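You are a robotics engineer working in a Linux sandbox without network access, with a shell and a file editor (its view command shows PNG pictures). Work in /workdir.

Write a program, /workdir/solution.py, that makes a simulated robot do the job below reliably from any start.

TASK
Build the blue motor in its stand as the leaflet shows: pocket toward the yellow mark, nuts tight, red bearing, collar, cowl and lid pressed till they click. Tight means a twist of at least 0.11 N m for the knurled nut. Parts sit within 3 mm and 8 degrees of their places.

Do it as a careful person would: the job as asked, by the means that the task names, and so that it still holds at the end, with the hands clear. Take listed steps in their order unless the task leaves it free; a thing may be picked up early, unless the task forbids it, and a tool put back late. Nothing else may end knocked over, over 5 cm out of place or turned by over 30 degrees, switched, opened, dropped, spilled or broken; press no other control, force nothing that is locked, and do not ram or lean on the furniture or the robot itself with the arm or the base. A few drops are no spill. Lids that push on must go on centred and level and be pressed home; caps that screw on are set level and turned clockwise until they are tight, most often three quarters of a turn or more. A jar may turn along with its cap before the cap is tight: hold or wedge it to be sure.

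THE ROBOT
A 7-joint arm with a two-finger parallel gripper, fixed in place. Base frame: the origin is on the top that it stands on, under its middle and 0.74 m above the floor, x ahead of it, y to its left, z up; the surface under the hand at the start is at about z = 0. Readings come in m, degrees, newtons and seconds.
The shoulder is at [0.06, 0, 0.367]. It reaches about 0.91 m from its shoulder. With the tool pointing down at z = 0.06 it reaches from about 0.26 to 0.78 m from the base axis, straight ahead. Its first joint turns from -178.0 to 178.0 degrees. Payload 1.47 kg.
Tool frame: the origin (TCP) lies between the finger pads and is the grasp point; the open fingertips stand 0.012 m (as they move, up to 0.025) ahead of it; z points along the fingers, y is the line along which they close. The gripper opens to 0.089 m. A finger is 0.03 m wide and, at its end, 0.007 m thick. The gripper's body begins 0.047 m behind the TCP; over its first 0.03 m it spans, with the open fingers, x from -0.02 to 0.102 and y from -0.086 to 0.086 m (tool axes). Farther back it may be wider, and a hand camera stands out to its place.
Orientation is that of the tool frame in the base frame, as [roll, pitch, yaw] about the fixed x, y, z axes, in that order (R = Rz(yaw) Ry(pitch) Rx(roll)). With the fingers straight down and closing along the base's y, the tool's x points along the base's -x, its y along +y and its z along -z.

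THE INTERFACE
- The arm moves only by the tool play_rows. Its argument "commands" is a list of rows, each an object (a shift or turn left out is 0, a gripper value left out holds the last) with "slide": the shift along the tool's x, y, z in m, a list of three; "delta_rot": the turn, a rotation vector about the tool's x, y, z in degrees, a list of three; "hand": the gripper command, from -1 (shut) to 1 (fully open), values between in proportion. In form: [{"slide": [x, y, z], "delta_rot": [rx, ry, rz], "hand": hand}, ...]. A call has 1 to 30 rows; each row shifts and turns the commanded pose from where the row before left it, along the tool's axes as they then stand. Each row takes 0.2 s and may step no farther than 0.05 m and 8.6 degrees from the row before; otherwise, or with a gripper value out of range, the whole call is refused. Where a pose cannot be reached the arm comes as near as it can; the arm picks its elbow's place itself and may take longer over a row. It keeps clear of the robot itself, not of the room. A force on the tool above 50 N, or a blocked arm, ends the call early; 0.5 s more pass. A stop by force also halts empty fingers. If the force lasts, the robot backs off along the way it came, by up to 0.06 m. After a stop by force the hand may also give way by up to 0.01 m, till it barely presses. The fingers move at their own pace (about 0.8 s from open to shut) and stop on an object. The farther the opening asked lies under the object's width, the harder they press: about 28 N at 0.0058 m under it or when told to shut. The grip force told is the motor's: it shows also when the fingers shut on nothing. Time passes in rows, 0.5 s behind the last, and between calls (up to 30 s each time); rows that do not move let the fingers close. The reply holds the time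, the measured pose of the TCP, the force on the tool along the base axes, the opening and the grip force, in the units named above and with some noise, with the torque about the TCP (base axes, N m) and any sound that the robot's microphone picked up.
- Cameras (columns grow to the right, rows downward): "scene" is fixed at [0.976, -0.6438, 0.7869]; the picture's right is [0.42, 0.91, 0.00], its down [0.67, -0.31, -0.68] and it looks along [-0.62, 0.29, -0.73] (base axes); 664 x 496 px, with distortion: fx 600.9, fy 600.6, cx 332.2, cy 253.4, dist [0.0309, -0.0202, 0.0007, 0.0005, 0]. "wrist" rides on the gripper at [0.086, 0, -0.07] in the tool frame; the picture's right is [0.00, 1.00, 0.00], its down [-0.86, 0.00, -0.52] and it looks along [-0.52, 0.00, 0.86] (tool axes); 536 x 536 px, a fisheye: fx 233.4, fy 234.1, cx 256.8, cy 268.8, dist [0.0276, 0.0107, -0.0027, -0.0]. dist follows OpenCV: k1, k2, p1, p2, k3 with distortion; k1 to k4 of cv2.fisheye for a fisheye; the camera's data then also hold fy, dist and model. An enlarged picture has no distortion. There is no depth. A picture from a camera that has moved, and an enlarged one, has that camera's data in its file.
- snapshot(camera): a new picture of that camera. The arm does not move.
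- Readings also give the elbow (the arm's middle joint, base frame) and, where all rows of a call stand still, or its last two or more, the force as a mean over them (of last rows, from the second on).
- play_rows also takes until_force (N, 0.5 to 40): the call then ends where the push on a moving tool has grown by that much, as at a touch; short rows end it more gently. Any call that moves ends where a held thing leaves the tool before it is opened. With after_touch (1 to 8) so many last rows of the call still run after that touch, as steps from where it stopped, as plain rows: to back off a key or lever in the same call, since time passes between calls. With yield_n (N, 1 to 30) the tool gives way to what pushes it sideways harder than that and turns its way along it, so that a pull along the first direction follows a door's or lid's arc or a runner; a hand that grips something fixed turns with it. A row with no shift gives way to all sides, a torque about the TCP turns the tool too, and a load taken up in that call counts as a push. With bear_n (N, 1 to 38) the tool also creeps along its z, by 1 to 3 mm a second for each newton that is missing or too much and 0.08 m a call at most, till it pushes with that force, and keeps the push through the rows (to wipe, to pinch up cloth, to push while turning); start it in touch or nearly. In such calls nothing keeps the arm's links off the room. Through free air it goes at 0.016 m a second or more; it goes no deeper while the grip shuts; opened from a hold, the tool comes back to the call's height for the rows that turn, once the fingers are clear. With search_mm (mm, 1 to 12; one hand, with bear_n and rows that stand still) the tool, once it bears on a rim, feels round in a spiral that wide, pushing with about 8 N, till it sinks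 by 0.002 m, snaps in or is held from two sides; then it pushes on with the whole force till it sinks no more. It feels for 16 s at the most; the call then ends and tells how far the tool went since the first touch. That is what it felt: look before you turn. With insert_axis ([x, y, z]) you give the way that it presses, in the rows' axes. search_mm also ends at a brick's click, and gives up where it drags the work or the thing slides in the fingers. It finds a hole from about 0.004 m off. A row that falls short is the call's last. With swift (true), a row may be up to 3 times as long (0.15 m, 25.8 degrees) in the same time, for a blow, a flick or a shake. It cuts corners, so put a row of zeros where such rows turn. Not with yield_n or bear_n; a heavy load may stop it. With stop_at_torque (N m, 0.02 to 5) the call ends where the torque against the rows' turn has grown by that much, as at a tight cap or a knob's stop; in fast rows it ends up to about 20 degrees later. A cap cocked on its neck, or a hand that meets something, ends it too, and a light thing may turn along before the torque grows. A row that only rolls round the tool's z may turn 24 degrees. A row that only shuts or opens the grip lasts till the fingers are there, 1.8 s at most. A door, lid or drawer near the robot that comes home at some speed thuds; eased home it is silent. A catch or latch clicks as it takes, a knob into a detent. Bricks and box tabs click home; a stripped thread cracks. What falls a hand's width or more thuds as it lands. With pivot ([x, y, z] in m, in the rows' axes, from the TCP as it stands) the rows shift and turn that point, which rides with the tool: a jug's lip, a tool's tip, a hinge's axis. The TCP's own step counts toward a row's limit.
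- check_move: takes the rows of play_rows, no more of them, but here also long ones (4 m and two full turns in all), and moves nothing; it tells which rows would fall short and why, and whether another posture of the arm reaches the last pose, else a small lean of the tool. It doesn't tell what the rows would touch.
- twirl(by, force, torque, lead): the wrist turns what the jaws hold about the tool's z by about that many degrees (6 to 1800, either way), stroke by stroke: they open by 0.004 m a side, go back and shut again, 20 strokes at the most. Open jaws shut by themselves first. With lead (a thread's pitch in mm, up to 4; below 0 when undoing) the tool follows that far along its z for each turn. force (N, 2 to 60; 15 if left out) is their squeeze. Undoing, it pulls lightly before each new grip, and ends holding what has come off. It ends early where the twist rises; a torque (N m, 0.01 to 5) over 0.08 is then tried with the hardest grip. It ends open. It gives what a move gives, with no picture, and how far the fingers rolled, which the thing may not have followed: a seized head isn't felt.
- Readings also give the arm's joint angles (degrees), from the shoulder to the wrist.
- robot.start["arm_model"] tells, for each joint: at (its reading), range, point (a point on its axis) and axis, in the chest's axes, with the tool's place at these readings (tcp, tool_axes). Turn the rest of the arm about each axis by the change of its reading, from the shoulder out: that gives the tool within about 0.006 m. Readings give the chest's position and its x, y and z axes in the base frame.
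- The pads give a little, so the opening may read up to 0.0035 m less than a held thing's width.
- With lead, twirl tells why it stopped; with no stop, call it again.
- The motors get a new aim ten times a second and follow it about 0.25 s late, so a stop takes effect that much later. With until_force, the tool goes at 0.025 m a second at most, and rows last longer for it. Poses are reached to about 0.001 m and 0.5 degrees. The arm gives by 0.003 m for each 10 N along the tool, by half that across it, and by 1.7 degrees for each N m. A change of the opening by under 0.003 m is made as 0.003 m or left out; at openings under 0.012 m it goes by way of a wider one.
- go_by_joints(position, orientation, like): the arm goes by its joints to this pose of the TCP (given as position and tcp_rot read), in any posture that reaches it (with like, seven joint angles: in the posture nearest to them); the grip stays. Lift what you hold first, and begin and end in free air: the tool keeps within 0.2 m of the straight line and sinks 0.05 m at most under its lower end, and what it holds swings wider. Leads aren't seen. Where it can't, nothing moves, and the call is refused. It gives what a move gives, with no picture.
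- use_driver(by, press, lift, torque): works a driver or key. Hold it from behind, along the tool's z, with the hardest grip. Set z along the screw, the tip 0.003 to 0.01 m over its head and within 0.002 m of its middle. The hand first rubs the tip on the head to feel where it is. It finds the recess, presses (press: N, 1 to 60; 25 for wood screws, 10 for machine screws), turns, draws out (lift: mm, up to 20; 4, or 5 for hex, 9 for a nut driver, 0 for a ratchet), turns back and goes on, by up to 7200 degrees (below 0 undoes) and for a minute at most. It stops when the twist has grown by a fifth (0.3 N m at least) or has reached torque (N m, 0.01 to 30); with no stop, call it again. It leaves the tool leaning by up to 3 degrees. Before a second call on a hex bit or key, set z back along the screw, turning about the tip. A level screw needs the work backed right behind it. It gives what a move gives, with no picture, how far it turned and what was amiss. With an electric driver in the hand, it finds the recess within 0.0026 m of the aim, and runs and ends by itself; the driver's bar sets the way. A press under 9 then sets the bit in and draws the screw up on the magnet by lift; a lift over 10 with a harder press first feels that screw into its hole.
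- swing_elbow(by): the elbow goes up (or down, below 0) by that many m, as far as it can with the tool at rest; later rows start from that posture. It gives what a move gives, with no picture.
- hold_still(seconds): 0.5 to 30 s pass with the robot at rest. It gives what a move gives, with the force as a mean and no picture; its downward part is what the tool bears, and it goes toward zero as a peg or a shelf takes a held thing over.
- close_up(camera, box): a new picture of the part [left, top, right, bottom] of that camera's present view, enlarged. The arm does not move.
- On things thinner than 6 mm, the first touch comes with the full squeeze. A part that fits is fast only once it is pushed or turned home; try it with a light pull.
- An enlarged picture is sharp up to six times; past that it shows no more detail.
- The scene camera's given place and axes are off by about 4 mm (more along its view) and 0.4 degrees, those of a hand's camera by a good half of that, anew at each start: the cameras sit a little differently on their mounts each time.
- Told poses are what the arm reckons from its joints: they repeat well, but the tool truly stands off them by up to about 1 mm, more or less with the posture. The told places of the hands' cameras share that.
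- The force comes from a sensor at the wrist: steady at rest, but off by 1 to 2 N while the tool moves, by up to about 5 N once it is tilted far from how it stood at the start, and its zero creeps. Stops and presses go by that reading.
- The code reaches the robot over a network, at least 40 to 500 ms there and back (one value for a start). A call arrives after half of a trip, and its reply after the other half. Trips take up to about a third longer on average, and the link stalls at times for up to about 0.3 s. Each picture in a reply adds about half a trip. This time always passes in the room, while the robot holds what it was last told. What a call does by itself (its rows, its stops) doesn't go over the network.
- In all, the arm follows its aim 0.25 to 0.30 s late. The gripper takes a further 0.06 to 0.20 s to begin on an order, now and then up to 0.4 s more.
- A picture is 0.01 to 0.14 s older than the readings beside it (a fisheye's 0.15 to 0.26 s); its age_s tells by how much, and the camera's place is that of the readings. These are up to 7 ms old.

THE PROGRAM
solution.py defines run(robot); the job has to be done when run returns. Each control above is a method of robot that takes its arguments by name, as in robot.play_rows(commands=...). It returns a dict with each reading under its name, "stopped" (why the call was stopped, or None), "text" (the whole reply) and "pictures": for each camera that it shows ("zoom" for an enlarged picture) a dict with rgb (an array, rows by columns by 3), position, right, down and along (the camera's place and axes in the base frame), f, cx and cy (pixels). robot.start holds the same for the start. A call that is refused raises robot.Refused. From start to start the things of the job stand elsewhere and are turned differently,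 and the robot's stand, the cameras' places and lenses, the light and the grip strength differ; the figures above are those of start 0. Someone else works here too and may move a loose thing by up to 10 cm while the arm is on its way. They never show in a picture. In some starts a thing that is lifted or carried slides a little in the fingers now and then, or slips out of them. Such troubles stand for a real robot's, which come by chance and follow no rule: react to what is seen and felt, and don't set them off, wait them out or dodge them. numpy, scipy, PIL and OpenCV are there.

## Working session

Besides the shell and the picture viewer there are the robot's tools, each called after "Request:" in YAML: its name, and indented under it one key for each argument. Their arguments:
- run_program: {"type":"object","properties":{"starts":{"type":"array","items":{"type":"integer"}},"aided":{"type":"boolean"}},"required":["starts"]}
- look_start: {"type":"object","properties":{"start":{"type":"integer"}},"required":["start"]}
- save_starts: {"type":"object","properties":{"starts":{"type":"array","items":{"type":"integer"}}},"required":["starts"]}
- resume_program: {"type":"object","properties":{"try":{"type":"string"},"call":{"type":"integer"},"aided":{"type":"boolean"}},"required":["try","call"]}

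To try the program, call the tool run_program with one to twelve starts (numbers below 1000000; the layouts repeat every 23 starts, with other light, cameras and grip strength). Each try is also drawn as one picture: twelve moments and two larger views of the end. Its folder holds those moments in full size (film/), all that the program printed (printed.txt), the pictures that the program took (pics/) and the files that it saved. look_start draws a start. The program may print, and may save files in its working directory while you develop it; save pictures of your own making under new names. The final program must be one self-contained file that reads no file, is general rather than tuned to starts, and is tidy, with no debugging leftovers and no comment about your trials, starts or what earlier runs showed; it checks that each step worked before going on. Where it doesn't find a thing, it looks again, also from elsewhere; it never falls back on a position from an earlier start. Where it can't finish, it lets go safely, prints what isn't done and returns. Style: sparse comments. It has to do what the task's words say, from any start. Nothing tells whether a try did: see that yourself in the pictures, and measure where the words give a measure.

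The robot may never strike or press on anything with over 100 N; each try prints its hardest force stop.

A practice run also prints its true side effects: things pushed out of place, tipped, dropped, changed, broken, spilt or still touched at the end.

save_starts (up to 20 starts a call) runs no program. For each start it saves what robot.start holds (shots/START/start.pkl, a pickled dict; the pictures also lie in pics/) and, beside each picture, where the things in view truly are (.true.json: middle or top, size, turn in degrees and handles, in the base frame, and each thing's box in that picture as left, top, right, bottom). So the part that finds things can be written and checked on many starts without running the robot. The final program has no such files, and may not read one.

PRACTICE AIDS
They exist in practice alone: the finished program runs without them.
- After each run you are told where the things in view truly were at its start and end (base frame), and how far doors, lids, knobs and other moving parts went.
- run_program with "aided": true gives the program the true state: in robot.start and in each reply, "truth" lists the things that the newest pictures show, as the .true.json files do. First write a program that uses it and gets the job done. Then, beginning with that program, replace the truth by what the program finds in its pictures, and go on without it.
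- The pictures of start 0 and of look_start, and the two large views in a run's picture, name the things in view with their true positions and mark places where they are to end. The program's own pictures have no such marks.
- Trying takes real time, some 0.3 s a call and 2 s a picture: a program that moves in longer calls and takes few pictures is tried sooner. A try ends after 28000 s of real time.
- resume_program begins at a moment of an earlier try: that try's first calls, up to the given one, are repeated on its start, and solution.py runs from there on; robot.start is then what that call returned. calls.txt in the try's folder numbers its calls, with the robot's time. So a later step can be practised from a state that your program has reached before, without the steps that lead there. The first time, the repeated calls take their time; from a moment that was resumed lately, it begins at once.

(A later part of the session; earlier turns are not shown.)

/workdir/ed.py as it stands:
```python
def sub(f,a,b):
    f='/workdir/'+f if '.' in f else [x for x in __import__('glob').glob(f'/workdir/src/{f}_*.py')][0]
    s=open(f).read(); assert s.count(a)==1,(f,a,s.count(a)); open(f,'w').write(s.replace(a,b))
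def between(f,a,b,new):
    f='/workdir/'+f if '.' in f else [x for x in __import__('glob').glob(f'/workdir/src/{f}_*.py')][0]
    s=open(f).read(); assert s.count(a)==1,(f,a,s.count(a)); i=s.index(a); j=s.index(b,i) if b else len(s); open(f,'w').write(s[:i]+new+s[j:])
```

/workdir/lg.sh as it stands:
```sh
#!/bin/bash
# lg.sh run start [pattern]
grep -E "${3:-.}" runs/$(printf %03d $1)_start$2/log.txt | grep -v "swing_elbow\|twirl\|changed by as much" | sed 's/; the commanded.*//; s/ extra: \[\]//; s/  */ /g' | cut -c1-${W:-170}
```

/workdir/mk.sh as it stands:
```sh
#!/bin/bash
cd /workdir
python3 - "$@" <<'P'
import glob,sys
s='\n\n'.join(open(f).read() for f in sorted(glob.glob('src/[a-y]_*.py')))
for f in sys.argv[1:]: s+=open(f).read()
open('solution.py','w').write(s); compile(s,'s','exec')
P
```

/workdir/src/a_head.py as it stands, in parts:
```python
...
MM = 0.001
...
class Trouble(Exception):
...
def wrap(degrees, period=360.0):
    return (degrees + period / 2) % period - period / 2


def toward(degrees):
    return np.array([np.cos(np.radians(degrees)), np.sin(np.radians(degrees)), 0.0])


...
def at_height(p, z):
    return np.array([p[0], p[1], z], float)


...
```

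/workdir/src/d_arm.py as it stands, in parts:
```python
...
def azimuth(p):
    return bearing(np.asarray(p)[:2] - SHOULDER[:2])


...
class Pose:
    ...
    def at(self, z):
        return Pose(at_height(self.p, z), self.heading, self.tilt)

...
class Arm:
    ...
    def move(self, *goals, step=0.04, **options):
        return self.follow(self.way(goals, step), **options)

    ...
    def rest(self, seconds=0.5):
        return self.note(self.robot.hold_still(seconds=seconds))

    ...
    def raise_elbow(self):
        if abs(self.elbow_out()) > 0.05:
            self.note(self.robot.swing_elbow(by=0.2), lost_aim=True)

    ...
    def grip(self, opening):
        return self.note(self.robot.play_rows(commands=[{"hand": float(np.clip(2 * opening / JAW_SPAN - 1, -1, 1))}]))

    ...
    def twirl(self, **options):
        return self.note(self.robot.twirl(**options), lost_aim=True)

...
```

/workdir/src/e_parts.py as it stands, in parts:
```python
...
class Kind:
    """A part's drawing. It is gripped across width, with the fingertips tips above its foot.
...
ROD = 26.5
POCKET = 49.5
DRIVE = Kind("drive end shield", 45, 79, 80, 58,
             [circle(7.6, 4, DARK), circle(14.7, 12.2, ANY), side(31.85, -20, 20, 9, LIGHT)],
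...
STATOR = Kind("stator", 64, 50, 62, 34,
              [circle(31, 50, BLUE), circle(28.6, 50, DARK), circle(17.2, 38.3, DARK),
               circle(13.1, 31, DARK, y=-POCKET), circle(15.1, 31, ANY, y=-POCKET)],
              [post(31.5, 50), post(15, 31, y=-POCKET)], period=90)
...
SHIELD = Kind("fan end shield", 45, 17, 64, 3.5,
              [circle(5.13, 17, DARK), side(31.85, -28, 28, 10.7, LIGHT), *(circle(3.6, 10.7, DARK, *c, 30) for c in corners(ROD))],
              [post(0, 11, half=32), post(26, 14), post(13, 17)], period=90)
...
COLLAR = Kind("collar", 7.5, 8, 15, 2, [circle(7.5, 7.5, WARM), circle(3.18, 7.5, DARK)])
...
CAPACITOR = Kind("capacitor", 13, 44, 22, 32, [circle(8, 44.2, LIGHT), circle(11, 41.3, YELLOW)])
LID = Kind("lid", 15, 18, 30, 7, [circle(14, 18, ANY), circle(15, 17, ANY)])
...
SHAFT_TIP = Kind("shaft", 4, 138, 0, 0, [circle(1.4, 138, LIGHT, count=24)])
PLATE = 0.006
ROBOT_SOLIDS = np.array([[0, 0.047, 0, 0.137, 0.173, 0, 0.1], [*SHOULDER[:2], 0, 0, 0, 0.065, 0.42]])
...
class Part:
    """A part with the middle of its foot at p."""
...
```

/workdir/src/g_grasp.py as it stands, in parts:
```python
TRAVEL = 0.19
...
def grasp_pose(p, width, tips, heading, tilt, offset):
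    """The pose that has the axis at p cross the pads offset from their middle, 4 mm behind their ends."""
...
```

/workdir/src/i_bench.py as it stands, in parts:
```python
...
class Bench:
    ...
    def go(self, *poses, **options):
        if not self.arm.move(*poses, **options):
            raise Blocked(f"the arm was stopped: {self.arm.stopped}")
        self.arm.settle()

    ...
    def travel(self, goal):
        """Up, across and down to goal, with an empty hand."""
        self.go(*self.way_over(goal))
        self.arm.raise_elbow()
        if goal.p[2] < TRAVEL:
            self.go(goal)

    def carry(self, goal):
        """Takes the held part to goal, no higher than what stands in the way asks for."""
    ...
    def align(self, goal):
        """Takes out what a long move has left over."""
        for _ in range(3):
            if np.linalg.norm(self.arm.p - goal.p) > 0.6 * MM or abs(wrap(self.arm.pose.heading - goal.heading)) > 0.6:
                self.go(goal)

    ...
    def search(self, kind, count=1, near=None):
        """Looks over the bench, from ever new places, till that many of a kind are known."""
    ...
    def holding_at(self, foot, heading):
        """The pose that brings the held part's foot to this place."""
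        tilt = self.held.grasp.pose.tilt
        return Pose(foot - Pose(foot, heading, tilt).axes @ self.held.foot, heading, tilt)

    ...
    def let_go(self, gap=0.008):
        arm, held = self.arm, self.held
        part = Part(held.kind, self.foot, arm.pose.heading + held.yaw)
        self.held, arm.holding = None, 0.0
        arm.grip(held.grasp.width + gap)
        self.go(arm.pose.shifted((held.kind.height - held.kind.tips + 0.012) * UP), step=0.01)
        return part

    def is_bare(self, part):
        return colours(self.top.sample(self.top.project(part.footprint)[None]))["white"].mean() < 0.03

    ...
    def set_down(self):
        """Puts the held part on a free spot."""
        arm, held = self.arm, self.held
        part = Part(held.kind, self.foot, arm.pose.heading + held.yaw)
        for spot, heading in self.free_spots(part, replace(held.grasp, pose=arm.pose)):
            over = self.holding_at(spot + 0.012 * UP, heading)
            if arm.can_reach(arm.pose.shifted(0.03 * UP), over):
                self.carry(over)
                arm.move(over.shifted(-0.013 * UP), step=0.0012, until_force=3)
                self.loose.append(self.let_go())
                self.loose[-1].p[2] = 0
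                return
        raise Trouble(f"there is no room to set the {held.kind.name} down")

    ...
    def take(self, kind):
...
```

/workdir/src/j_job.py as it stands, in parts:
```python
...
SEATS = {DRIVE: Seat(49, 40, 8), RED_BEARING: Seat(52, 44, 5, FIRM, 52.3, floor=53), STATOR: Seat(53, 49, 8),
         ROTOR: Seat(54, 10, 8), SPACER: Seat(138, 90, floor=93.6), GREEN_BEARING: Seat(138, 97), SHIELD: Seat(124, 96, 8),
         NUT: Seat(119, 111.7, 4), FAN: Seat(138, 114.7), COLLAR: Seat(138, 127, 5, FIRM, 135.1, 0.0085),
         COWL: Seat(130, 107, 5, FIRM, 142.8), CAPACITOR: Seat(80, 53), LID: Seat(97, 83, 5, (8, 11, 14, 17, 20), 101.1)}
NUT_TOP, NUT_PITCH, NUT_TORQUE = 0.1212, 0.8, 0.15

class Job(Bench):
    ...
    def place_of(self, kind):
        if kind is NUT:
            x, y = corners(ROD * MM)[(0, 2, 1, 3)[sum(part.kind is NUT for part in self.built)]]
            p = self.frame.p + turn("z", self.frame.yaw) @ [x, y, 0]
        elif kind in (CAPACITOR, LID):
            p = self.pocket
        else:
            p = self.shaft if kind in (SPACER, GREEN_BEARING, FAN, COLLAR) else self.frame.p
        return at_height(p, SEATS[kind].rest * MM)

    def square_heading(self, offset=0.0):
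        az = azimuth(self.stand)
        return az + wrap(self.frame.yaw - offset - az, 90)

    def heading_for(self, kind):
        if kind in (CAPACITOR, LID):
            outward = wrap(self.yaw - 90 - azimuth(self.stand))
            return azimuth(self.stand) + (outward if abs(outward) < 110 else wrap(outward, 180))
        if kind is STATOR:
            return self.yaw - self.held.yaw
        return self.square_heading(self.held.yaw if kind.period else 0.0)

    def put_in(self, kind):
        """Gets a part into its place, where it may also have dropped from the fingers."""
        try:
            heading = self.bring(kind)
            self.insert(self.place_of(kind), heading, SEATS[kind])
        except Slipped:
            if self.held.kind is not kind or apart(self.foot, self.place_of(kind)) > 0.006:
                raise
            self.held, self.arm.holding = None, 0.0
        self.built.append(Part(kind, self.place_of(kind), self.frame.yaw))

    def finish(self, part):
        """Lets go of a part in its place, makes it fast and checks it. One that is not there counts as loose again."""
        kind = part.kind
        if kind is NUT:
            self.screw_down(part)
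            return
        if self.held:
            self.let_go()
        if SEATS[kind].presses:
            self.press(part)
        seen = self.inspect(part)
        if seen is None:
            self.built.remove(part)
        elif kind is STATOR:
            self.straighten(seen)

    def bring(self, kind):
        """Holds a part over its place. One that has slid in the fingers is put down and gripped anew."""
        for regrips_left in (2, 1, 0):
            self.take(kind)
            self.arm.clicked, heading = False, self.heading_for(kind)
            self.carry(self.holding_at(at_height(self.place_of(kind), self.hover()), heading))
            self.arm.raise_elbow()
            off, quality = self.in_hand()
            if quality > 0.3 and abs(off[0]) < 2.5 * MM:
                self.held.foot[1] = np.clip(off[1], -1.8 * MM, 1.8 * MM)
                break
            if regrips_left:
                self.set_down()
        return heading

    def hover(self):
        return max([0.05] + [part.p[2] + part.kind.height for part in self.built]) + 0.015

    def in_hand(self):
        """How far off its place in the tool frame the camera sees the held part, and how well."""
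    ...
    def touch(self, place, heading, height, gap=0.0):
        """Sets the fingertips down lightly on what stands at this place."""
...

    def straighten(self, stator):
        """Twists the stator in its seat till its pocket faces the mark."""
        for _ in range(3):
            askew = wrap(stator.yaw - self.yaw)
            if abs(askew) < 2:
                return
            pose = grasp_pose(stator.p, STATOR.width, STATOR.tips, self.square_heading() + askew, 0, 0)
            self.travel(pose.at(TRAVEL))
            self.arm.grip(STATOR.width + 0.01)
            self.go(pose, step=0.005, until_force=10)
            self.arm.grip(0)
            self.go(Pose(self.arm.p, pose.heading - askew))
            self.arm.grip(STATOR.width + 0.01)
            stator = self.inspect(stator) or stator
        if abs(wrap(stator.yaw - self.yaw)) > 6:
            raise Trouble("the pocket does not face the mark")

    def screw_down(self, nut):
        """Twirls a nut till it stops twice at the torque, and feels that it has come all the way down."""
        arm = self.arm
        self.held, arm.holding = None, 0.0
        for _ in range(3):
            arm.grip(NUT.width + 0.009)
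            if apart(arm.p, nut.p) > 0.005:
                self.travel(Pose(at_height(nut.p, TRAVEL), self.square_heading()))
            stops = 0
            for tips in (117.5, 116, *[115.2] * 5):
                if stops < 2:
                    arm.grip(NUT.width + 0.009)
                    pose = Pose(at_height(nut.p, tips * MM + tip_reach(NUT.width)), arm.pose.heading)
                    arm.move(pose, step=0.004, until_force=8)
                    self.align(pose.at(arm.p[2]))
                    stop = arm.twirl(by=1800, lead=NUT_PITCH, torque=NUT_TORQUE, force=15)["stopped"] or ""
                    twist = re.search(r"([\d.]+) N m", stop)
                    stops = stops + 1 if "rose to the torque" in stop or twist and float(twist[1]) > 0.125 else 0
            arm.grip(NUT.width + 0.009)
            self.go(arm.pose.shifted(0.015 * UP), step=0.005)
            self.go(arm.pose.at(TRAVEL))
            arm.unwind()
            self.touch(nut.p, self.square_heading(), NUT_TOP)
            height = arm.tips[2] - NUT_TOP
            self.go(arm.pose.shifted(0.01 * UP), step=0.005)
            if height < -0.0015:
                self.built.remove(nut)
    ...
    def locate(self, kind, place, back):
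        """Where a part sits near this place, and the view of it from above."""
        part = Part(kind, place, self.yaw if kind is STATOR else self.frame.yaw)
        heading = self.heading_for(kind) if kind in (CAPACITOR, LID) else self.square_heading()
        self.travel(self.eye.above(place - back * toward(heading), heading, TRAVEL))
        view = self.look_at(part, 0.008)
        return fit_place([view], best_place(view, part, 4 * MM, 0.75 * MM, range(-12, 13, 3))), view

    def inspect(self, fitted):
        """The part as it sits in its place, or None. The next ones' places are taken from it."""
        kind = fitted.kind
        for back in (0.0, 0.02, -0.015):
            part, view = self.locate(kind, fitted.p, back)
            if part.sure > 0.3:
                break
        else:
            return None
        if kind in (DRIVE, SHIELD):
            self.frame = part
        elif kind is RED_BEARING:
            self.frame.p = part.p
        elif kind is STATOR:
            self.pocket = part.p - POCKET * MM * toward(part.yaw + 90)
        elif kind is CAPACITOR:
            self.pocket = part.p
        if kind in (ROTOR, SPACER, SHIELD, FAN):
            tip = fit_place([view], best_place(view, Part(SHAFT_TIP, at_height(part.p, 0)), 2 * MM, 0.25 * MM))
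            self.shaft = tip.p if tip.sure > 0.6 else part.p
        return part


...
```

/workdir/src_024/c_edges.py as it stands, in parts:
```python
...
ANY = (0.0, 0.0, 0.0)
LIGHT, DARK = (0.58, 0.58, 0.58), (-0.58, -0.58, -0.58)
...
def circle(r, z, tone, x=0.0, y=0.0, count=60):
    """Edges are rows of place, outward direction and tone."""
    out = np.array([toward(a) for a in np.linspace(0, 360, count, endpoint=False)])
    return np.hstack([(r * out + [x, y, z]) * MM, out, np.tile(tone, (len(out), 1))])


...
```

```bash
cd /workdir && sed -n 64,78p runs/027_start4/calls.txt | cut -c1-260; ./lg.sh 27 56 | sed -n 52,80p
```

```text
64 68.4 s play_rows
65 72.9 s play_rows
66 74.7 s play_rows
67 75.9 s hold_still
68 78.2 s play_rows
69 79.5 s play_rows
70 81.2 s play_rows
71 82.2 s hold_still
72 82.3 s close_up
73 82.5 s close_up
74 82.6 s close_up
75 82.8 s close_up
76 82.9 s snapshot
77 88.4 s play_rows
78 89.4 s swing_elbow
[275] measure fan end shield [388.4 66.9 0. ] 0.99 TRUE [387.7 67.7 9. ] z[0.0, 0.017] tilt0 yaw62.0
[284] lift fan end shield [388.3 66.8 0. ] cost 6.0 tilt 30 roll 14 w 64.0 [-16. -0. 23.3] 
[289] set_down [239.6 -45.1 0. ]
[294] measure fan end shield [240.4 -46.7 0. ] 1.00 TRUE [239. -45.2 9. ] z[0.0, 0.017] tilt0 yaw53.0
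[306] lift fan end shield [240.4 -46.6 0. ] cost 0.2 tilt 0 roll 14 w 64.0 [-0.2 -0. 23.7] 
[310] in hand fan e d [1.8 2.9 0. ] q 0.40 [ 0.4 -0.6 152.7] w 64.0 cam [-0.3 3. -0.5] TRUE [ -1.4 -0.9 157. ] z[0.148, 0.167] tilt1 yaw45.0
[314] bear 8 yield_n foot [ 1.4 -0.6 100. ] w 64.0 [-1.59, 0.29, 4.05]
[315] bear 8 search_mm foot [-0.5 0.4 99.6] w 64.0 [-0.61, 0.3, 6.85]
[316] bear 8 yield_n foot [-0.7 0.4 99.6] w 64.0 [-2.1, -2.78, 6.96]
[323] bear 8 yield_n foot [ 0.6 -0.1 99.6] w 64.0 [-0.81, 0.8, 3.96]
[324] bear 8 search_mm foot [ 2. -1.6 98.8] w 64.0 [0.0, 1.3, 6.75]
[325] bear 8 yield_n foot [ 1.8 -1.5 98.8] w 64.0 [1.53, 3.54, 6.67]
[330] locate fan end shield [ 0.7 -1.5 96. ] yaw 0.2 q 0.91 TRUE [ -0.7 -0.2 105. ] z[0.096, 0.113] tilt0 yaw45.0
[330] DONE fan end shield t 541 shaft [ 0.6 -0.8 0. ]
[335] measure knurled nut [-126.9 -75.5 0. ] 0.97 TRUE [-128.1 -73.6 7. ] z[0.0, 0.014] tilt0 yaw-47.0
[344] lift knurled nut [-126.9 -75.6 0. ] cost 0.0 tilt 0 roll 0 w 16.0 [-0. 0. 31.2] 
[348] in hand knurl d [-1. 1.8 0. ] q 1.00 [ 26.8 25.9 153. ] w 16.0 cam [-0.5 3. -0.5] TRUE [ 25.6 25.9 160. ] z[0.153, 0.167] tilt1 yaw-28.0
[351] bear 4 yield_n foot [ 27.5 26. 111.7] w 16.0 [-0.72, 0.55, 2.23]
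[358] screw [ 26.8 27.7 113.6] 1100.0 None
[361] screw [ 25.6 28.7 113.6] 1080.0 None
[364] screw [ 27.6 26.5 115.8] 21.0 the twist at the wrist rose to the torque asked for
[367] screw [ 27. 25.8 114.9] 7.0 the twist at the wrist rose to the torque asked for
[379] bear 4 yield_n tips [ 27.1 25.7 121.2] w 0.0 [-0.99, 0.57, 2.95]
[380] DONE knurled nut t 769 shaft [ 0.6 -0.8 0. ]
[385] measure knurled nut [-132.4 75. 0. ] 0.98 TRUE [-133.5 76.4 7. ] z[0.0, 0.014] tilt0 yaw-138.0
[398] lift knurled nut [-132.4 75. 0. ] cost 0.0 tilt 0 roll 0 w 16.0 [-0.5 0. 30.8] 
[401] in hand knurl d [0.8 1.7 0. ] q 1.00 [-26.8 -28.3 153.1] w 16.0 cam [-0.1 2.9 -0.2] TRUE [-27.6 -28.5 160. ] z[0.153, 0.167] tilt1 yaw-149.0
[409] bear 4 yield_n foot [-26.1 -27.2 117.6] w 16.0 [-0.58, 2.02, 3.19]
[410] * play_rows {'bear_n': 8, 'search_mm': 3} mean force: [-1.07, 2.46, 6.21] | the tool went since the first touch: [-0.0012, 0.001, -0.0057] | stopped in row 5: it sa
```

```bash
cd /workdir && cp -r src src_037 && python3 - <<'P'
from ed import *
sub('i','''            self.held, arm.holding = None, 0.0
            self.go(arm.pose.at(max(arm.p[2] + 0.02, TRAVEL)))
''','''            self.held, arm.holding = None, 0.0
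            arm.rest(1.5)
            if arm.opening > 0.002:  # it still hangs by a rod or a rim
                arm.move(arm.pose.at(0.03), step=0.003, until_force=4)
                arm.grip(arm.opening + 0.02)
            self.go(arm.pose.at(max(arm.p[2] + 0.02, TRAVEL)))
''')
between('j','    def bring(self, kind):','    def hover(self):','''    def bring(self, kind):
        """Holds a part over its place. One that has slid in the fingers is put down and gripped anew."""
        for regrips_left in (2, 1, 0):
            self.take(kind)
            self.arm.clicked, heading = False, self.heading_for(kind)
            first, sure = self.in_hand()
            self.held.foot += np.clip(first, -1.5 * MM, 1.5 * MM) * [0.5, 1, 0] * (sure > 0.3)
            self.carry(self.holding_at(at_height(self.place_of(kind), self.hover()), heading))
            self.arm.raise_elbow()
            self.held.foot -= np.clip(first, -1.5 * MM, 1.5 * MM) * [0.5, 1, 0] * (sure > 0.3)
            last, still = self.in_hand()
            if np.linalg.norm(last - first) < 1.2 * MM and still > 0.6 * sure:
                self.held.foot += np.clip(last, -1.5 * MM, 1.5 * MM) * [0.5, 1, 0] * (still > 0.3)
                break
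            if regrips_left:
                self.set_down()
        return heading

''')
sub('j','''            self.held.foot += np.clip(first, -1.5 * MM, 1.5 * MM) * [0.5, 1, 0] * (sure > 0.3)
            self.carry''','''            self.carry''')
sub('j','''            self.held.foot -= np.clip(first, -1.5 * MM, 1.5 * MM) * [0.5, 1, 0] * (sure > 0.3)
''','')
# pocket
sub('e','POCKET = 49.5\n','POCKET_OUT = 49.5\n')
s=open('src/e_parts.py').read().replace('y=-POCKET)','y=-POCKET_OUT)'); open('src/e_parts.py','w').write(s)
sub('e','''PLATE = 0.006''','''POCKET = Kind("pocket", 15, 31, 30, 25, [circle(13.1, 31, DARK), circle(15.1, 31, ANY)])
PLATE = 0.006''')
between('j','    def straighten(self, stator):','    def screw_down','''    def straighten(self):
        """Turns the stator in its seat, by shutting the fingers on its pocket, till that faces the mark."""
        outward = -toward(self.yaw + 90)
        place = at_height(self.frame.p + POCKET_OUT * MM * outward, SEATS[STATOR].rest * MM)
        for tries_left in (2, 1, 0):
            seen = self.inspect(Part(POCKET, at_height(self.pocket, place[2])))
            if seen is None:
                raise Trouble("the pocket is not to be seen")
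            off = abs((seen.p - place) @ toward(self.yaw))
            if off < (2 if tries_left else 5) * MM:
                return
            pose = grasp_pose(place + 0.005 * outward, POCKET.width, POCKET.tips, self.heading_for(POCKET), 0, 0)
            self.travel(pose.at(TRAVEL))
            self.arm.grip(POCKET.width + 2 * off + 0.008)
            if tries_left and self.arm.move(pose, step=0.005, until_force=8):
                self.arm.grip(0)
                self.arm.grip(POCKET.width + 0.008)
                self.pocket = place
        raise Trouble("the pocket does not face the mark")

''')
sub('j','''        elif kind is STATOR:
            self.straighten(seen)''','''        elif kind in (STATOR, SHIELD):
            self.straighten()''')
sub('j','''        seen = self.inspect(part)
        if seen is None:
            self.built.remove(part)''','''        if self.inspect(part) is None:
            self.built.remove(part)''')
sub('j','''        if kind in (CAPACITOR, LID):
            outward''','''        if kind in OUTBOARD:
            outward''')
sub('j','''        elif kind in (CAPACITOR, LID):
            p = self.pocket''','''        elif kind in OUTBOARD:
            p = self.pocket''')
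sub('j','''if kind in (CAPACITOR, LID) else self.square_heading()''','''if kind in OUTBOARD else self.square_heading()''')
sub('j','NUT_TOP, NUT_PITCH','OUTBOARD = (POCKET, CAPACITOR, LID)\nNUT_TOP, NUT_PITCH')
sub('j','''            self.pocket = part.p - POCKET * MM * toward(part.yaw + 90)
        elif kind is CAPACITOR:''','''            self.pocket = part.p - POCKET_OUT * MM * toward(part.yaw + 90)
        elif kind in OUTBOARD:''')
sub('j','''        try:
            heading = self.bring(kind)''','''        if kind is CAPACITOR:
            self.straighten()
        try:
            heading = self.bring(kind)''')
sub('j','(117.5, 116, *[115.2] * 5)','(118.5, 117.5, *[115.5] * 5)')
sub('j','''                    stop = arm.twirl(by=1800, lead=NUT_PITCH, torque=NUT_TORQUE, force=15)["stopped"] or ""
                    twist = re.search(r"([\\d.]+) N m", stop)
                    stops = stops + 1 if "rose to the torque" in stop or twist and float(twist[1]) > 0.125 else 0
''','''                    rolled = arm.twirl(by=1800, lead=NUT_PITCH, torque=NUT_TORQUE, force=15)["fingers rolled"]
                    twist = re.search(r"([\\d.]+) N m", arm.stopped)
                    tight = "rose to the torque" in arm.stopped or twist and float(twist[1]) > 0.125
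                    stops = 0 if not tight else stops + 1 if abs(rolled) < 45 else 1
''')
sub('j','''        for _ in range(3):
            self.touch(part.p, self.heading_for(part.kind), seat.home * MM + 0.002, seat.gap)''','''        for attempt in range(4):
            heading = self.heading_for(part.kind)
            if attempt % 2 and part.kind is COLLAR:
                heading -= np.copysign(90, wrap(heading - azimuth(self.stand)))
            self.touch(part.p, heading, seat.home * MM + 0.002, seat.gap)''')
P
grep -h "screw" runs/027_start*/log.txt | awk '{$1="";print}' | sed 's/.*\]//' | grep -v None | awk '{print $1}' | tr '\n' ' '; ./mk.sh trace.py
```

```text
2.0 1.0 1032.0 1.0 1030.0 1.0 1040.0 1.0 17.0 2.0 1007.0 2.0 49.0 2.0 1082.0 52.0 84.0 1.0 84.0 1.0 83.0 1.0 205.0 1.0 69.0 2.0 140.0 17.0 439.0 11.0 1040.0 43.0 45.0 2.0 1010.0 94.0 1080.0 43.0 1030.0 1.0 45.0 36.0 1040.0 1.0 82.0 1.0 1029.0 2.0 21.0 7.0 1006.0 62.0 205.0 48.0 1040.0 17.0 183.0 48.0 38.0 20.0 65.0 1.0 61.0 2.0 183.0 1.0 1007.0 1.0 1109.0 1.0 1030.0 225.0 1046.0 6.0 1039.0 1.0 1028.0 62.0 1035.0 1.0 
```

Request:
run_program:
  starts: [4,56,55,24,9,42,11,16,17,18,21,112]
  aided: true

```text
start 4: the program ran to its end; ended at 1824 s after 851 calls; force stops 0; side effects: none; picture: runs/038_start4/film.png
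truly, at the start (base frame, m): drive end shield middle [0.422, 0.187, 0.04], turned 160.0 degrees; blue motor stator middle [0.183, 0.248, 0.025], turned 51.0 degrees; cage rotor middle [0.734, 0.526, 0.064], turned -83.0 degrees; bearing spacer middle [0.54, 0.534, 0.004], turned 85.0 degrees; green sealed bearing middle [0.269, 0.254, 0.004], turned -140.0 degrees; fan end shield middle [0.644, 0.469, 0.009], turned 179.0 degrees; cooling fan middle [0.314, 0.498, 0.006], turned 146.0 degrees; little yellow capacitor middle [0.278, 0.385, 0.022], turned 82.0 degrees; red sealed bearing middle [0.547, 0.248, 0.004], turned 107.0 degrees; knurled nut middle [0.205, 0.452, 0.007], turned 121.0 degrees; knurled nut middle [0.383, 0.081, 0.007], turned -142.0 degrees; knurled nut middle [0.497, 0.228, 0.007], turned 65.0 degrees; knurled nut middle [0.307, 0.224, 0.007], turned -168.0 degrees; fan collar middle [0.599, 0.577, 0.004], turned -119.0 degrees; blue fan cowl middle [0.471, 0.389, 0.018], turned 69.0 degrees; pocket lid middle [0.472, 0.281, 0.009], turned -168.0 degrees
truly, at the end (base frame, m): drive end shield middle [0.371, 0.336, 0.08], turned -135.0 degrees; blue motor stator middle [0.383, 0.325, 0.074], turned 47.0 degrees; fan end shield middle [0.371, 0.337, 0.105], turned -136.0 degrees; cooling fan middle [0.371, 0.336, 0.121], turned 128.0 degrees; knurled nut middle [0.334, 0.336, 0.114], turned 62.0 degrees; knurled nut middle [0.409, 0.336, 0.114], turned -138.0 degrees; knurled nut middle [0.371, 0.299, 0.114], turned 65.0 degrees; knurled nut middle [0.371, 0.374, 0.114], turned 169.0 degrees; blue fan cowl middle [0.371, 0.337, 0.125], turned 70.0 degrees; pocket lid middle [0.407, 0.303, 0.092], turned 144.0 degrees; rotor rest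 middle [0.442, 0.491, 0.024], turned 45.0 degrees; leaflet middle [0.13, 0.572, 0.133], turned 49.0 degrees
! Slipped fan end shield [183.1 -98.1  40.2]
built 16 calls 851 real 1393 cpu 48

start 56: the program ran to its end; ended at 1780 s after 796 calls; force stops 0; side effects: none; picture: runs/038_start56/film.png
truly, at the start (base frame, m): drive end shield middle [0.244, -0.387, 0.04], turned 150.0 degrees; blue motor stator middle [0.127, -0.331, 0.025], turned -87.0 degrees; cage rotor middle [0.426, -0.212, 0.064], turned -37.0 degrees; bearing spacer middle [0.404, -0.508, 0.004], turned 40.0 degrees; green sealed bearing middle [0.434, -0.474, 0.004], turned 70.0 degrees; fan end shield middle [0.658, -0.528, 0.009], turned 62.0 degrees; cooling fan middle [0.543, -0.607, 0.006], turned -75.0 degrees; little yellow capacitor middle [0.402, -0.404, 0.022], turned 146.0 degrees; red sealed bearing middle [0.343, -0.175, 0.004], turned 92.0 degrees; knurled nut middle [0.295, -0.154, 0.007], turned -138.0 degrees; knurled nut middle [0.397, -0.256, 0.007], turned 45.0 degrees; knurled nut middle [0.193, -0.264, 0.007], turned -47.0 degrees; knurled nut middle [0.286, -0.456, 0.007], turned -57.0 degrees; fan collar middle [0.579, -0.408, 0.004], turned 63.0 degrees; blue fan cowl middle [0.32, -0.52, 0.018], turned 79.0 degrees; pocket lid middle [0.232, -0.286, 0.009], turned 153.0 degrees
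truly, at the end (base frame, m): drive end shield middle [0.336, -0.301, 0.08], turned 135.0 degrees; blue motor stator middle [0.325, -0.313, 0.074], turned -45.0 degrees; fan end shield middle [0.337, -0.301, 0.105], turned 44.0 degrees; cooling fan middle [0.336, -0.301, 0.121], turned -68.0 degrees; knurled nut middle [0.299, -0.301, 0.114], turned -169.0 degrees; knurled nut middle [0.336, -0.264, 0.114], turned 5.0 degrees; knurled nut middle [0.374, -0.301, 0.114], turned -80.0 degrees; knurled nut middle [0.336, -0.339, 0.114], turned -64.0 degrees; blue fan cowl middle [0.337, -0.301, 0.125], turned 98.0 degrees; pocket lid middle [0.302, -0.336, 0.092], turned 107.0 degrees; rotor rest middle [0.491, -0.371, 0.024], turned -45.0 degrees; leaflet middle [0.616, -0.109, 0.133], turned -45.0 degrees
! Slipped fan end shield [215.4 -41.4  24.6]
built 16 calls 796 real 1371 cpu 70

start 55: the program ran to its end; ended at 1746 s after 872 calls; force stops 0; side effects: none; picture: runs/038_start55/film.png
truly, at the start (base frame, m): drive end shield middle [0.209, -0.246, 0.04], turned 144.0 degrees; blue motor stator middle [0.38, -0.263, 0.025], turned -180.0 degrees; cage rotor middle [0.471, -0.282, 0.064], turned 0.0 degrees; bearing spacer middle [0.637, -0.255, 0.004], turned -103.0 degrees; green sealed bearing middle [0.456, -0.209, 0.004], turned 103.0 degrees; fan end shield middle [0.766, -0.27, 0.009], turned 53.0 degrees; cooling fan middle [0.825, -0.042, 0.006], turned 162.0 degrees; little yellow capacitor middle [0.311, -0.146, 0.022], turned 3.0 degrees; red sealed bearing middle [0.49, 0.025, 0.004], turned -6.0 degrees; knurled nut middle [0.347, 0.06, 0.007], turned 54.0 degrees; knurled nut middle [0.495, -0.214, 0.007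], turned 86.0 degrees; knurled nut middle [0.398, -0.106, 0.007], turned -119.0 degrees; knurled nut middle [0.606, -0.308, 0.007], turned 160.0 degrees; fan collar middle [0.548, -0.28, 0.004], turned -3.0 degrees; blue fan cowl middle [0.631, -0.183, 0.018], turned 176.0 degrees; pocket lid middle [0.399, 0.003, 0.009], turned 43.0 degrees
truly, at the end (base frame, m): drive end shield middle [0.5, -0.125, 0.08], turned 179.0 degrees; blue motor stator middle [0.5, -0.142, 0.074], turned -1.0 degrees; cage rotor middle [0.5, -0.125, 0.074], turned 34.0 degrees; fan end shield middle [0.5, -0.125, 0.105], turned 88.0 degrees; cooling fan middle [0.5, -0.125, 0.121], turned 165.0 degrees; little yellow capacitor middle [0.311, -0.146, 0.022], turned 3.0 degrees; knurled nut middle [0.526, -0.152, 0.114], turned 14.0 degrees; knurled nut middle [0.527, -0.099, 0.114], turned 69.0 degrees; knurled nut middle [0.473, -0.151, 0.114], turned -83.0 degrees; knurled nut middle [0.474, -0.098, 0.114], turned 156.0 degrees; fan collar middle [0.548, -0.28, 0.004], turned -3.0 degrees; blue fan cowl middle [0.631, -0.183, 0.018], turned 176.0 degrees; pocket lid middle [0.399, 0.003, 0.009], turned 43.0 degrees; rotor rest middle [0.66, -0.065, 0.024], turned 0.0 degrees; leaflet middle [0.519, 0.194, 0.133], turned -1.0 degrees
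Stopped: the collar was not found. Not done: collar, cowl, capacitor, lid
built 12 calls 872 real 1391 cpu 106

start 24: the program ran to its end; ended at 2222 s after 879 calls; force stops 0; side effects: none; picture: runs/038_start24/film.png
truly, at the start (base frame, m): drive end shield middle [0.248, 0.329, 0.04], turned -115.0 degrees; blue motor stator middle [0.382, -0.002, 0.025], turned -70.0 degrees; cage rotor middle [0.535, 0.299, 0.064], turned -135.0 degrees; bearing spacer middle [0.415, 0.51, 0.004], turned 18.0 degrees; green sealed bearing middle [0.586, 0.249, 0.004], turned 111.0 degrees; fan end shield middle [0.674, 0.287, 0.009], turned 154.0 degrees; cooling fan middle [0.639, 0.411, 0.006], turned 28.0 degrees; little yellow capacitor middle [0.299, 0.231, 0.022], turned -153.0 degrees; red sealed bearing middle [0.474, 0.079, 0.004], turned 107.0 degrees; knurled nut middle [0.399, 0.182, 0.007], turned -144.0 degrees; knurled nut middle [0.419, 0.132, 0.007], turned 115.0 degrees; knurled nut middle [0.553, 0.148, 0.007], turned 109.0 degrees; knurled nut middle [0.596, 0.374, 0.007], turned -155.0 degrees; fan collar middle [0.489, 0.197, 0.004], turned 4.0 degrees; blue fan cowl middle [0.749, 0.368, 0.018], turned 97.0 degrees; pocket lid middle [0.421, 0.394, 0.009], turned 56.0 degrees
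truly, at the end (base frame, m): drive end shield middle [0.442, 0.265, 0.08], turned -135.0 degrees; blue motor stator middle [0.454, 0.254, 0.074], turned 45.0 degrees; fan end shield middle [0.442, 0.266, 0.105], turned 134.0 degrees; cooling fan middle [0.442, 0.266, 0.121], turned 37.0 degrees; knurled nut middle [0.442, 0.303, 0.114], turned -155.0 degrees; knurled nut middle [0.442, 0.228, 0.114], turned 125.0 degrees; knurled nut middle [0.405, 0.265, 0.114], turned 102.0 degrees; knurled nut middle [0.48, 0.265, 0.114], turned -173.0 degrees; blue fan cowl middle [0.442, 0.266, 0.125], turned 114.0 degrees; pocket lid middle [0.477, 0.231, 0.092], turned -36.0 degrees; rotor rest middle [0.513, 0.421, 0.024], turned 45.0 degrees; leaflet middle [0.191, 0.492, 0.133], turned 45.0 degrees
built 16 calls 879 real 1579 cpu 65

start 9: the program ran to its end; ended at 1802 s after 830 calls; force stops 0; side effects: none; picture: runs/038_start9/film.png
truly, at the start (base frame, m): drive end shield middle [0.209, -0.246, 0.04], turned 144.0 degrees; blue motor stator middle [0.38, -0.263, 0.025], turned -180.0 degrees; cage rotor middle [0.471, -0.282, 0.064], turned 0.0 degrees; bearing spacer middle [0.637, -0.255, 0.004], turned -103.0 degrees; green sealed bearing middle [0.456, -0.209, 0.004], turned 103.0 degrees; fan end shield middle [0.766, -0.27, 0.009], turned 53.0 degrees; cooling fan middle [0.825, -0.042, 0.006], turned 162.0 degrees; little yellow capacitor middle [0.311, -0.146, 0.022], turned 3.0 degrees; red sealed bearing middle [0.49, 0.025, 0.004], turned -6.0 degrees; knurled nut middle [0.347, 0.06, 0.007], turned 54.0 degrees; knurled nut middle [0.495, -0.214, 0.007], turned 86.0 degrees; knurled nut middle [0.398, -0.106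, 0.007], turned -119.0 degrees; knurled nut middle [0.606, -0.308, 0.007], turned 160.0 degrees; fan collar middle [0.548, -0.28, 0.004], turned -3.0 degrees; blue fan cowl middle [0.631, -0.183, 0.018], turned 176.0 degrees; pocket lid middle [0.399, 0.003, 0.009], turned 43.0 degrees
truly, at the end (base frame, m): drive end shield middle [0.5, -0.125, 0.08], turned 180.0 degrees; blue motor stator middle [0.501, -0.141, 0.074], turned -1.0 degrees; fan end shield middle [0.501, -0.125, 0.105], turned 89.0 degrees; cooling fan middle [0.501, -0.125, 0.121], turned 164.0 degrees; knurled nut middle [0.527, -0.152, 0.114], turned 14.0 degrees; knurled nut middle [0.527, -0.099, 0.114], turned 151.0 degrees; knurled nut middle [0.474, -0.151, 0.114], turned -91.0 degrees; knurled nut middle [0.474, -0.098, 0.114], turned 160.0 degrees; blue fan cowl middle [0.501, -0.125, 0.125], turned -167.0 degrees; pocket lid middle [0.501, -0.174, 0.093], turned -47.0 degrees; rotor rest middle [0.66, -0.065, 0.024], turned 0.0 degrees; leaflet middle [0.519, 0.194, 0.133], turned -1.0 degrees
built 16 calls 830 real 1401 cpu 82

start 42: the program ran to its end; ended at 2152 s after 820 calls; force stops 0; side effects: none; picture: runs/038_start42/film.png
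truly, at the start (base frame, m): drive end shield middle [0.484, 0.125, 0.04], turned 118.0 degrees; blue motor stator middle [0.369, 0.22, 0.025], turned -130.0 degrees; cage rotor middle [0.643, 0.571, 0.064], turned 169.0 degrees; bearing spacer middle [0.409, 0.349, 0.004], turned -150.0 degrees; green sealed bearing middle [0.62, 0.404, 0.004], turned -30.0 degrees; fan end shield middle [0.609, 0.239, 0.009], turned -117.0 degrees; cooling fan middle [0.464, 0.518, 0.006], turned -23.0 degrees; little yellow capacitor middle [0.395, 0.452, 0.022], turned 100.0 degrees; red sealed bearing middle [0.377, 0.401, 0.004], turned -106.0 degrees; knurled nut middle [0.44, 0.253, 0.007], turned 146.0 degrees; knurled nut middle [0.731, 0.277, 0.007], turned -77.0 degrees; knurled nut middle [0.385, 0.298, 0.007], turned 36.0 degrees; knurled nut middle [0.685, 0.26, 0.007], turned 69.0 degrees; fan collar middle [0.672, 0.392, 0.004], turned 60.0 degrees; blue fan cowl middle [0.712, 0.522, 0.018], turned -19.0 degrees; pocket lid middle [0.368, 0.083, 0.009], turned -45.0 degrees
truly, at the end (base frame, m): drive end shield middle [0.513, 0.336, 0.08], turned 135.0 degrees; blue motor stator middle [0.525, 0.325, 0.074], turned 44.0 degrees; fan end shield middle [0.513, 0.337, 0.105], turned -46.0 degrees; cooling fan middle [0.513, 0.336, 0.121], turned -30.0 degrees; knurled nut middle [0.513, 0.374, 0.114], turned 148.0 degrees; knurled nut middle [0.55, 0.336, 0.114], turned -82.0 degrees; knurled nut middle [0.513, 0.299, 0.114], turned 23.0 degrees; knurled nut middle [0.476, 0.336, 0.114], turned 59.0 degrees; blue fan cowl middle [0.513, 0.337, 0.125], turned -13.0 degrees; pocket lid middle [0.548, 0.301, 0.093], turned -105.0 degrees; rotor rest middle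 [0.583, 0.491, 0.024], turned 45.0 degrees; leaflet middle [0.222, 0.484, 0.133], turned 46.0 degrees
built 16 calls 820 real 1476 cpu 46

start 11: the program ran to its end; ended at 1894 s after 812 calls; force stops 0; side effects: none; picture: runs/038_start11/film.png
truly, at the start (base frame, m): drive end shield middle [0.232, -0.117, 0.04], turned 49.0 degrees; blue motor stator middle [0.464, 0.093, 0.025], turned 126.0 degrees; cage rotor middle [0.587, -0.096, 0.064], turned -2.0 degrees; bearing spacer middle [0.349, 0.122, 0.004], turned 53.0 degrees; green sealed bearing middle [0.685, -0.108, 0.004], turned 19.0 degrees; fan end shield middle [0.762, -0.026, 0.009], turned 87.0 degrees; cooling fan middle [0.757, -0.136, 0.006], turned -31.0 degrees; little yellow capacitor middle [0.506, -0.053, 0.022], turned -62.0 degrees; red sealed bearing middle [0.467, -0.126, 0.004], turned -143.0 degrees; knurled nut middle [0.431, -0.044, 0.007], turned 37.0 degrees; knurled nut middle [0.639, -0.004, 0.007], turned -69.0 degrees; knurled nut middle [0.317, -0.038, 0.007], turned -175.0 degrees; knurled nut middle [0.64, 0.159, 0.007], turned 130.0 degrees; fan collar middle [0.383, -0.126, 0.004], turned -169.0 degrees; blue fan cowl middle [0.895, -0.098, 0.018], turned 104.0 degrees; pocket lid middle [0.275, 0.097, 0.009], turned -14.0 degrees
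truly, at the end (base frame, m): drive end shield middle [0.551, 0.025, 0.08], turned 90.0 degrees; blue motor stator middle [0.55, 0.008, 0.074], turned 0.0 degrees; fan end shield middle [0.551, 0.025, 0.105], turned 90.0 degrees; cooling fan middle [0.55, 0.025, 0.121], turned -22.0 degrees; knurled nut middle [0.524, -0.002, 0.114], turned 35.0 degrees; knurled nut middle [0.577, 0.051, 0.114], turned -114.0 degrees; knurled nut middle [0.577, -0.002, 0.114], turned 163.0 degrees; knurled nut middle [0.524, 0.051, 0.114], turned 82.0 degrees; blue fan cowl middle [0.551, 0.025, 0.125], turned 109.0 degrees; pocket lid middle [0.55, -0.024, 0.092], turned -128.0 degrees; rotor rest middle [0.71, 0.085, 0.024], turned 0.0 degrees; leaflet middle [0.659, 0.33, 0.133], turned -5.0 degrees
built 16 calls 812 real 1469 cpu 47

start 16: the program ran to its end; ended at 1908 s after 804 calls; force stops 0; side effects: none; picture: runs/038_start16/film.png
truly, at the start (base frame, m): drive end shield middle [0.272, -0.028, 0.04], turned -84.0 degrees; blue motor stator middle [0.118, -0.222, 0.025], turned -173.0 degrees; cage rotor middle [0.592, 0.019, 0.064], turned -143.0 degrees; bearing spacer middle [0.376, -0.14, 0.004], turned -94.0 degrees; green sealed bearing middle [0.509, 0.035, 0.004], turned 16.0 degrees; fan end shield middle [0.584, -0.224, 0.009], turned -65.0 degrees; cooling fan middle [0.385, -0.014, 0.006], turned 167.0 degrees; little yellow capacitor middle [0.527, -0.063, 0.022], turned 73.0 degrees; red sealed bearing middle [0.322, -0.177, 0.004], turned 131.0 degrees; knurled nut middle [0.299, -0.228, 0.007], turned -62.0 degrees; knurled nut middle [0.324, -0.284, 0.007], turned -35.0 degrees; knurled nut middle [0.479, -0.252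, 0.007], turned -70.0 degrees; knurled nut middle [0.658, -0.179, 0.007], turned 84.0 degrees; fan collar middle [0.375, -0.196, 0.004], turned 49.0 degrees; blue fan cowl middle [0.7, -0.253, 0.018], turned -134.0 degrees; pocket lid middle [0.202, -0.189, 0.009], turned 86.0 degrees
truly, at the end (base frame, m): drive end shield middle [0.45, -0.125, 0.08], turned -90.0 degrees; blue motor stator middle [0.45, -0.142, 0.074], turned -1.0 degrees; fan end shield middle [0.451, -0.125, 0.105], turned 0.0 degrees; cooling fan middle [0.45, -0.125, 0.121], turned 118.0 degrees; knurled nut middle [0.424, -0.152, 0.114], turned -37.0 degrees; knurled nut middle [0.424, -0.099, 0.114], turned -23.0 degrees; knurled nut middle [0.477, -0.099, 0.114], turned -96.0 degrees; knurled nut middle [0.477, -0.152, 0.114], turned 79.0 degrees; blue fan cowl middle [0.451, -0.125, 0.125], turned -112.0 degrees; pocket lid middle [0.45, -0.174, 0.092], turned 49.0 degrees; rotor rest middle [0.61, -0.065, 0.024], turned 0.0 degrees; leaflet middle [0.525, 0.197, 0.133], turned -9.0 degrees
built 16 calls 804 real 1417 cpu 73

start 17: the program ran to its end; ended at 1947 s after 919 calls; force stops 0; side effects: none; picture: runs/038_start17/film.png
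truly, at the start (base frame, m): drive end shield middle [0.29, 0.065, 0.04], turned -32.0 degrees; blue motor stator middle [0.29, 0.204, 0.025], turned 124.0 degrees; cage rotor middle [0.45, 0.343, 0.064], turned -3.0 degrees; bearing spacer middle [0.196, 0.428, 0.004], turned -107.0 degrees; green sealed bearing middle [0.291, 0.468, 0.004], turned 88.0 degrees; fan end shield middle [0.505, 0.58, 0.009], turned 7.0 degrees; cooling fan middle [0.686, 0.522, 0.006], turned -75.0 degrees; little yellow capacitor middle [0.117, 0.245, 0.022], turned 126.0 degrees; red sealed bearing middle [0.197, 0.253, 0.004], turned -92.0 degrees; knurled nut middle [0.27, 0.418, 0.007], turned 73.0 degrees; knurled nut middle [0.456, 0.258, 0.007], turned 27.0 degrees; knurled nut middle [0.487, 0.411, 0.007], turned -6.0 degrees; knurled nut middle [0.472, 0.498, 0.007], turned -171.0 degrees; fan collar middle [0.337, 0.152, 0.004], turned -54.0 degrees; blue fan cowl middle [0.605, 0.482, 0.018], turned -23.0 degrees; pocket lid middle [0.116, 0.4, 0.009], turned 78.0 degrees
truly, at the end (base frame, m): drive end shield middle [0.301, 0.336, 0.08], turned 45.0 degrees; blue motor stator middle [0.312, 0.324, 0.074], turned 42.0 degrees; fan end shield middle [0.301, 0.337, 0.105], turned -45.0 degrees; cooling fan middle [0.301, 0.336, 0.121], turned -66.0 degrees; knurled nut middle [0.338, 0.336, 0.114], turned 19.0 degrees; knurled nut middle [0.301, 0.373, 0.114], turned -20.0 degrees; knurled nut middle [0.3, 0.298, 0.114], turned -21.0 degrees; knurled nut middle [0.263, 0.336, 0.114], turned 152.0 degrees; blue fan cowl middle [0.301, 0.337, 0.125], turned -19.0 degrees; pocket lid middle [0.334, 0.3, 0.092], turned -50.0 degrees; rotor rest middle [0.372, 0.491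, 0.024], turned 45.0 degrees; leaflet middle [-0.006, 0.509, 0.133], turned 43.0 degrees
! Slipped fan end shield [117.5 108.4  65.6]
! Slipped fan [ 207.6 -119.7   24.9]
built 16 calls 919 real 1443 cpu 64

start 18: the program ran to its end; ended at 316 s after 287 calls; force stops 0; side effects: none; picture: runs/038_start18/film.png
truly, at the start (base frame, m): drive end shield middle [0.108, 0.374, 0.04], turned 129.0 degrees; blue motor stator middle [0.23, 0.276, 0.025], turned -126.0 degrees; cage rotor middle [0.273, 0.48, 0.064], turned 137.0 degrees; bearing spacer middle [0.223, 0.514, 0.004], turned -27.0 degrees; green sealed bearing middle [0.044, 0.422, 0.004], turned 61.0 degrees; fan end shield middle [0.341, 0.726, 0.009], turned -9.0 degrees; cooling fan middle [0.567, 0.469, 0.006], turned -163.0 degrees; little yellow capacitor middle [0.222, 0.186, 0.022], turned 38.0 degrees; red sealed bearing middle [0.034, 0.246, 0.004], turned 15.0 degrees; knurled nut middle [0.123, 0.453, 0.007], turned -51.0 degrees; knurled nut middle [0.258, 0.658, 0.007], turned -53.0 degrees; knurled nut middle [0.339, 0.501, 0.007], turned -160.0 degrees; knurled nut middle [0.382, 0.439, 0.007], turned 157.0 degrees; fan collar middle [0.429, 0.603, 0.004], turned 15.0 degrees; blue fan cowl middle [0.461, 0.484, 0.018], turned 145.0 degrees; pocket lid middle [0.334, 0.362, 0.009], turned 82.0 degrees
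truly, at the end (base frame, m): drive end shield middle [0.23, 0.407, 0.08], turned 135.0 degrees; blue motor stator middle [0.23, 0.276, 0.025], turned -126.0 degrees; cage rotor middle [0.273, 0.48, 0.064], turned 137.0 degrees; bearing spacer middle [0.199, 0.544, 0.004], turned -24.0 degrees; green sealed bearing middle [0.044, 0.422, 0.004], turned 61.0 degrees; fan end shield middle [0.341, 0.726, 0.009], turned -9.0 degrees; cooling fan middle [0.567, 0.469, 0.006], turned -163.0 degrees; little yellow capacitor middle [0.222, 0.186, 0.022], turned 38.0 degrees; red sealed bearing middle [0.045, 0.212, 0.004], turned 5.0 degrees; knurled nut middle [0.123, 0.453, 0.007], turned -51.0 degrees; knurled nut middle [0.258, 0.658, 0.007], turned -53.0 degrees; knurled nut middle [0.339, 0.501, 0.007], turned -160.0 degrees; knurled nut middle [0.382, 0.439, 0.007], turned 157.0 degrees; fan collar middle [0.429, 0.603, 0.004], turned 15.0 degrees; blue fan cowl middle [0.461, 0.484, 0.018], turned 145.0 degrees; pocket lid middle [0.334, 0.362, 0.009], turned 82.0 degrees
! Blocked None None
Stopped: the red bearing was not found. Not done: red bearing, stator, rotor, spacer, green bearing, fan end shield, knurled nut, fan, collar, cowl, capacitor, lid
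built 1 calls 287 real 448 cpu 60

start 21: the program ran to its end; ended at 1874 s after 769 calls; force stops 0; side effects: none; picture: runs/038_start21/film.png
truly, at the start (base frame, m): drive end shield middle [0.178, -0.358, 0.04], turned 34.0 degrees; blue motor stator middle [0.29, -0.278, 0.025], turned -35.0 degrees; cage rotor middle [0.46, -0.305, 0.064], turned -29.0 degrees; bearing spacer middle [0.422, -0.395, 0.004], turned -177.0 degrees; green sealed bearing middle [0.258, -0.519, 0.004], turned -6.0 degrees; fan end shield middle [0.398, -0.534, 0.009], turned 65.0 degrees; cooling fan middle [0.586, -0.519, 0.006], turned 23.0 degrees; little yellow capacitor middle [0.256, -0.175, 0.022], turned 50.0 degrees; red sealed bearing middle [0.169, -0.228, 0.004], turned -88.0 degrees; knurled nut middle [0.337, -0.495, 0.007], turned -29.0 degrees; knurled nut middle [0.221, -0.248, 0.007], turned -169.0 degrees; knurled nut middle [0.226, -0.433, 0.007], turned 80.0 degrees; knurled nut middle [0.048, -0.327, 0.007], turned 79.0 degrees; fan collar middle [0.511, -0.363, 0.004], turned 111.0 degrees; blue fan cowl middle [0.541, -0.604, 0.018], turned -40.0 degrees; pocket lid middle [0.358, -0.185, 0.009], turned 104.0 degrees
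truly, at the end (base frame, m): drive end shield middle [0.336, -0.371, 0.08], turned 45.0 degrees; blue motor stator middle [0.325, -0.383, 0.074], turned -45.0 degrees; fan end shield middle [0.337, -0.372, 0.105], turned 44.0 degrees; cooling fan middle [0.337, -0.371, 0.121], turned 23.0 degrees; knurled nut middle [0.374, -0.371, 0.114], turned -55.0 degrees; knurled nut middle [0.336, -0.334, 0.114], turned 173.0 degrees; knurled nut middle [0.299, -0.372, 0.114], turned 119.0 degrees; knurled nut middle [0.337, -0.409, 0.114], turned 94.0 degrees; blue fan cowl middle [0.337, -0.372, 0.125], turned -33.0 degrees; pocket lid middle [0.302, -0.406, 0.092], turned 1.0 degrees; rotor rest middle [0.492, -0.442, 0.024], turned -45.0 degrees; leaflet middle [0.601, -0.169, 0.133], turned -50.0 degrees
built 16 calls 769 real 1439 cpu 56

start 112: the program ran to its end; ended at 1877 s after 866 calls; force stops 0; side effects: none; picture: runs/038_start112/film.png
truly, at the start (base frame, m): drive end shield middle [0.503, -0.128, 0.04], turned 0.0 degrees; blue motor stator middle [0.203, -0.038, 0.025], turned -1.0 degrees; cage rotor middle [0.832, -0.088, 0.064], turned 157.0 degrees; bearing spacer middle [0.574, -0.161, 0.004], turned 64.0 degrees; green sealed bearing middle [0.852, -0.196, 0.004], turned -65.0 degrees; fan end shield middle [0.727, -0.152, 0.009], turned -14.0 degrees; cooling fan middle [0.837, 0.026, 0.006], turned 2.0 degrees; little yellow capacitor middle [0.354, 0.166, 0.022], turned -44.0 degrees; red sealed bearing middle [0.459, 0.174, 0.004], turned 139.0 degrees; knurled nut middle [0.389, 0.023, 0.007], turned 113.0 degrees; knurled nut middle [0.587, -0.219, 0.007], turned -50.0 degrees; knurled nut middle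 [0.311, 0.022, 0.007], turned -156.0 degrees; knurled nut middle [0.76, -0.031, 0.007], turned -134.0 degrees; fan collar middle [0.395, -0.204, 0.004], turned -15.0 degrees; blue fan cowl middle [0.674, -0.064, 0.018], turned 174.0 degrees; pocket lid middle [0.407, -0.134, 0.009], turned -21.0 degrees
truly, at the end (base frame, m): drive end shield middle [0.501, -0.025, 0.08], turned 0.0 degrees; blue motor stator middle [0.501, -0.041, 0.074], turned 1.0 degrees; fan end shield middle [0.501, -0.024, 0.105], turned -1.0 degrees; cooling fan middle [0.501, -0.025, 0.121], turned -2.0 degrees; knurled nut middle [0.527, 0.002, 0.114], turned 58.0 degrees; knurled nut middle [0.474, 0.002, 0.114], turned -59.0 degrees; knurled nut middle [0.474, -0.051, 0.114], turned -179.0 degrees; knurled nut middle [0.527, -0.051, 0.114], turned -157.0 degrees; blue fan cowl middle [0.501, -0.024, 0.125], turned 176.0 degrees; pocket lid middle [0.501, -0.074, 0.092], turned -90.0 degrees; rotor rest middle [0.66, 0.035, 0.024], turned 0.0 degrees; leaflet middle [0.446, 0.316, 0.133], turned -1.0 degrees
! Slipped green bearing [ 82.6 -78.5  32.1]
built 16 calls 866 real 1399 cpu 48
```

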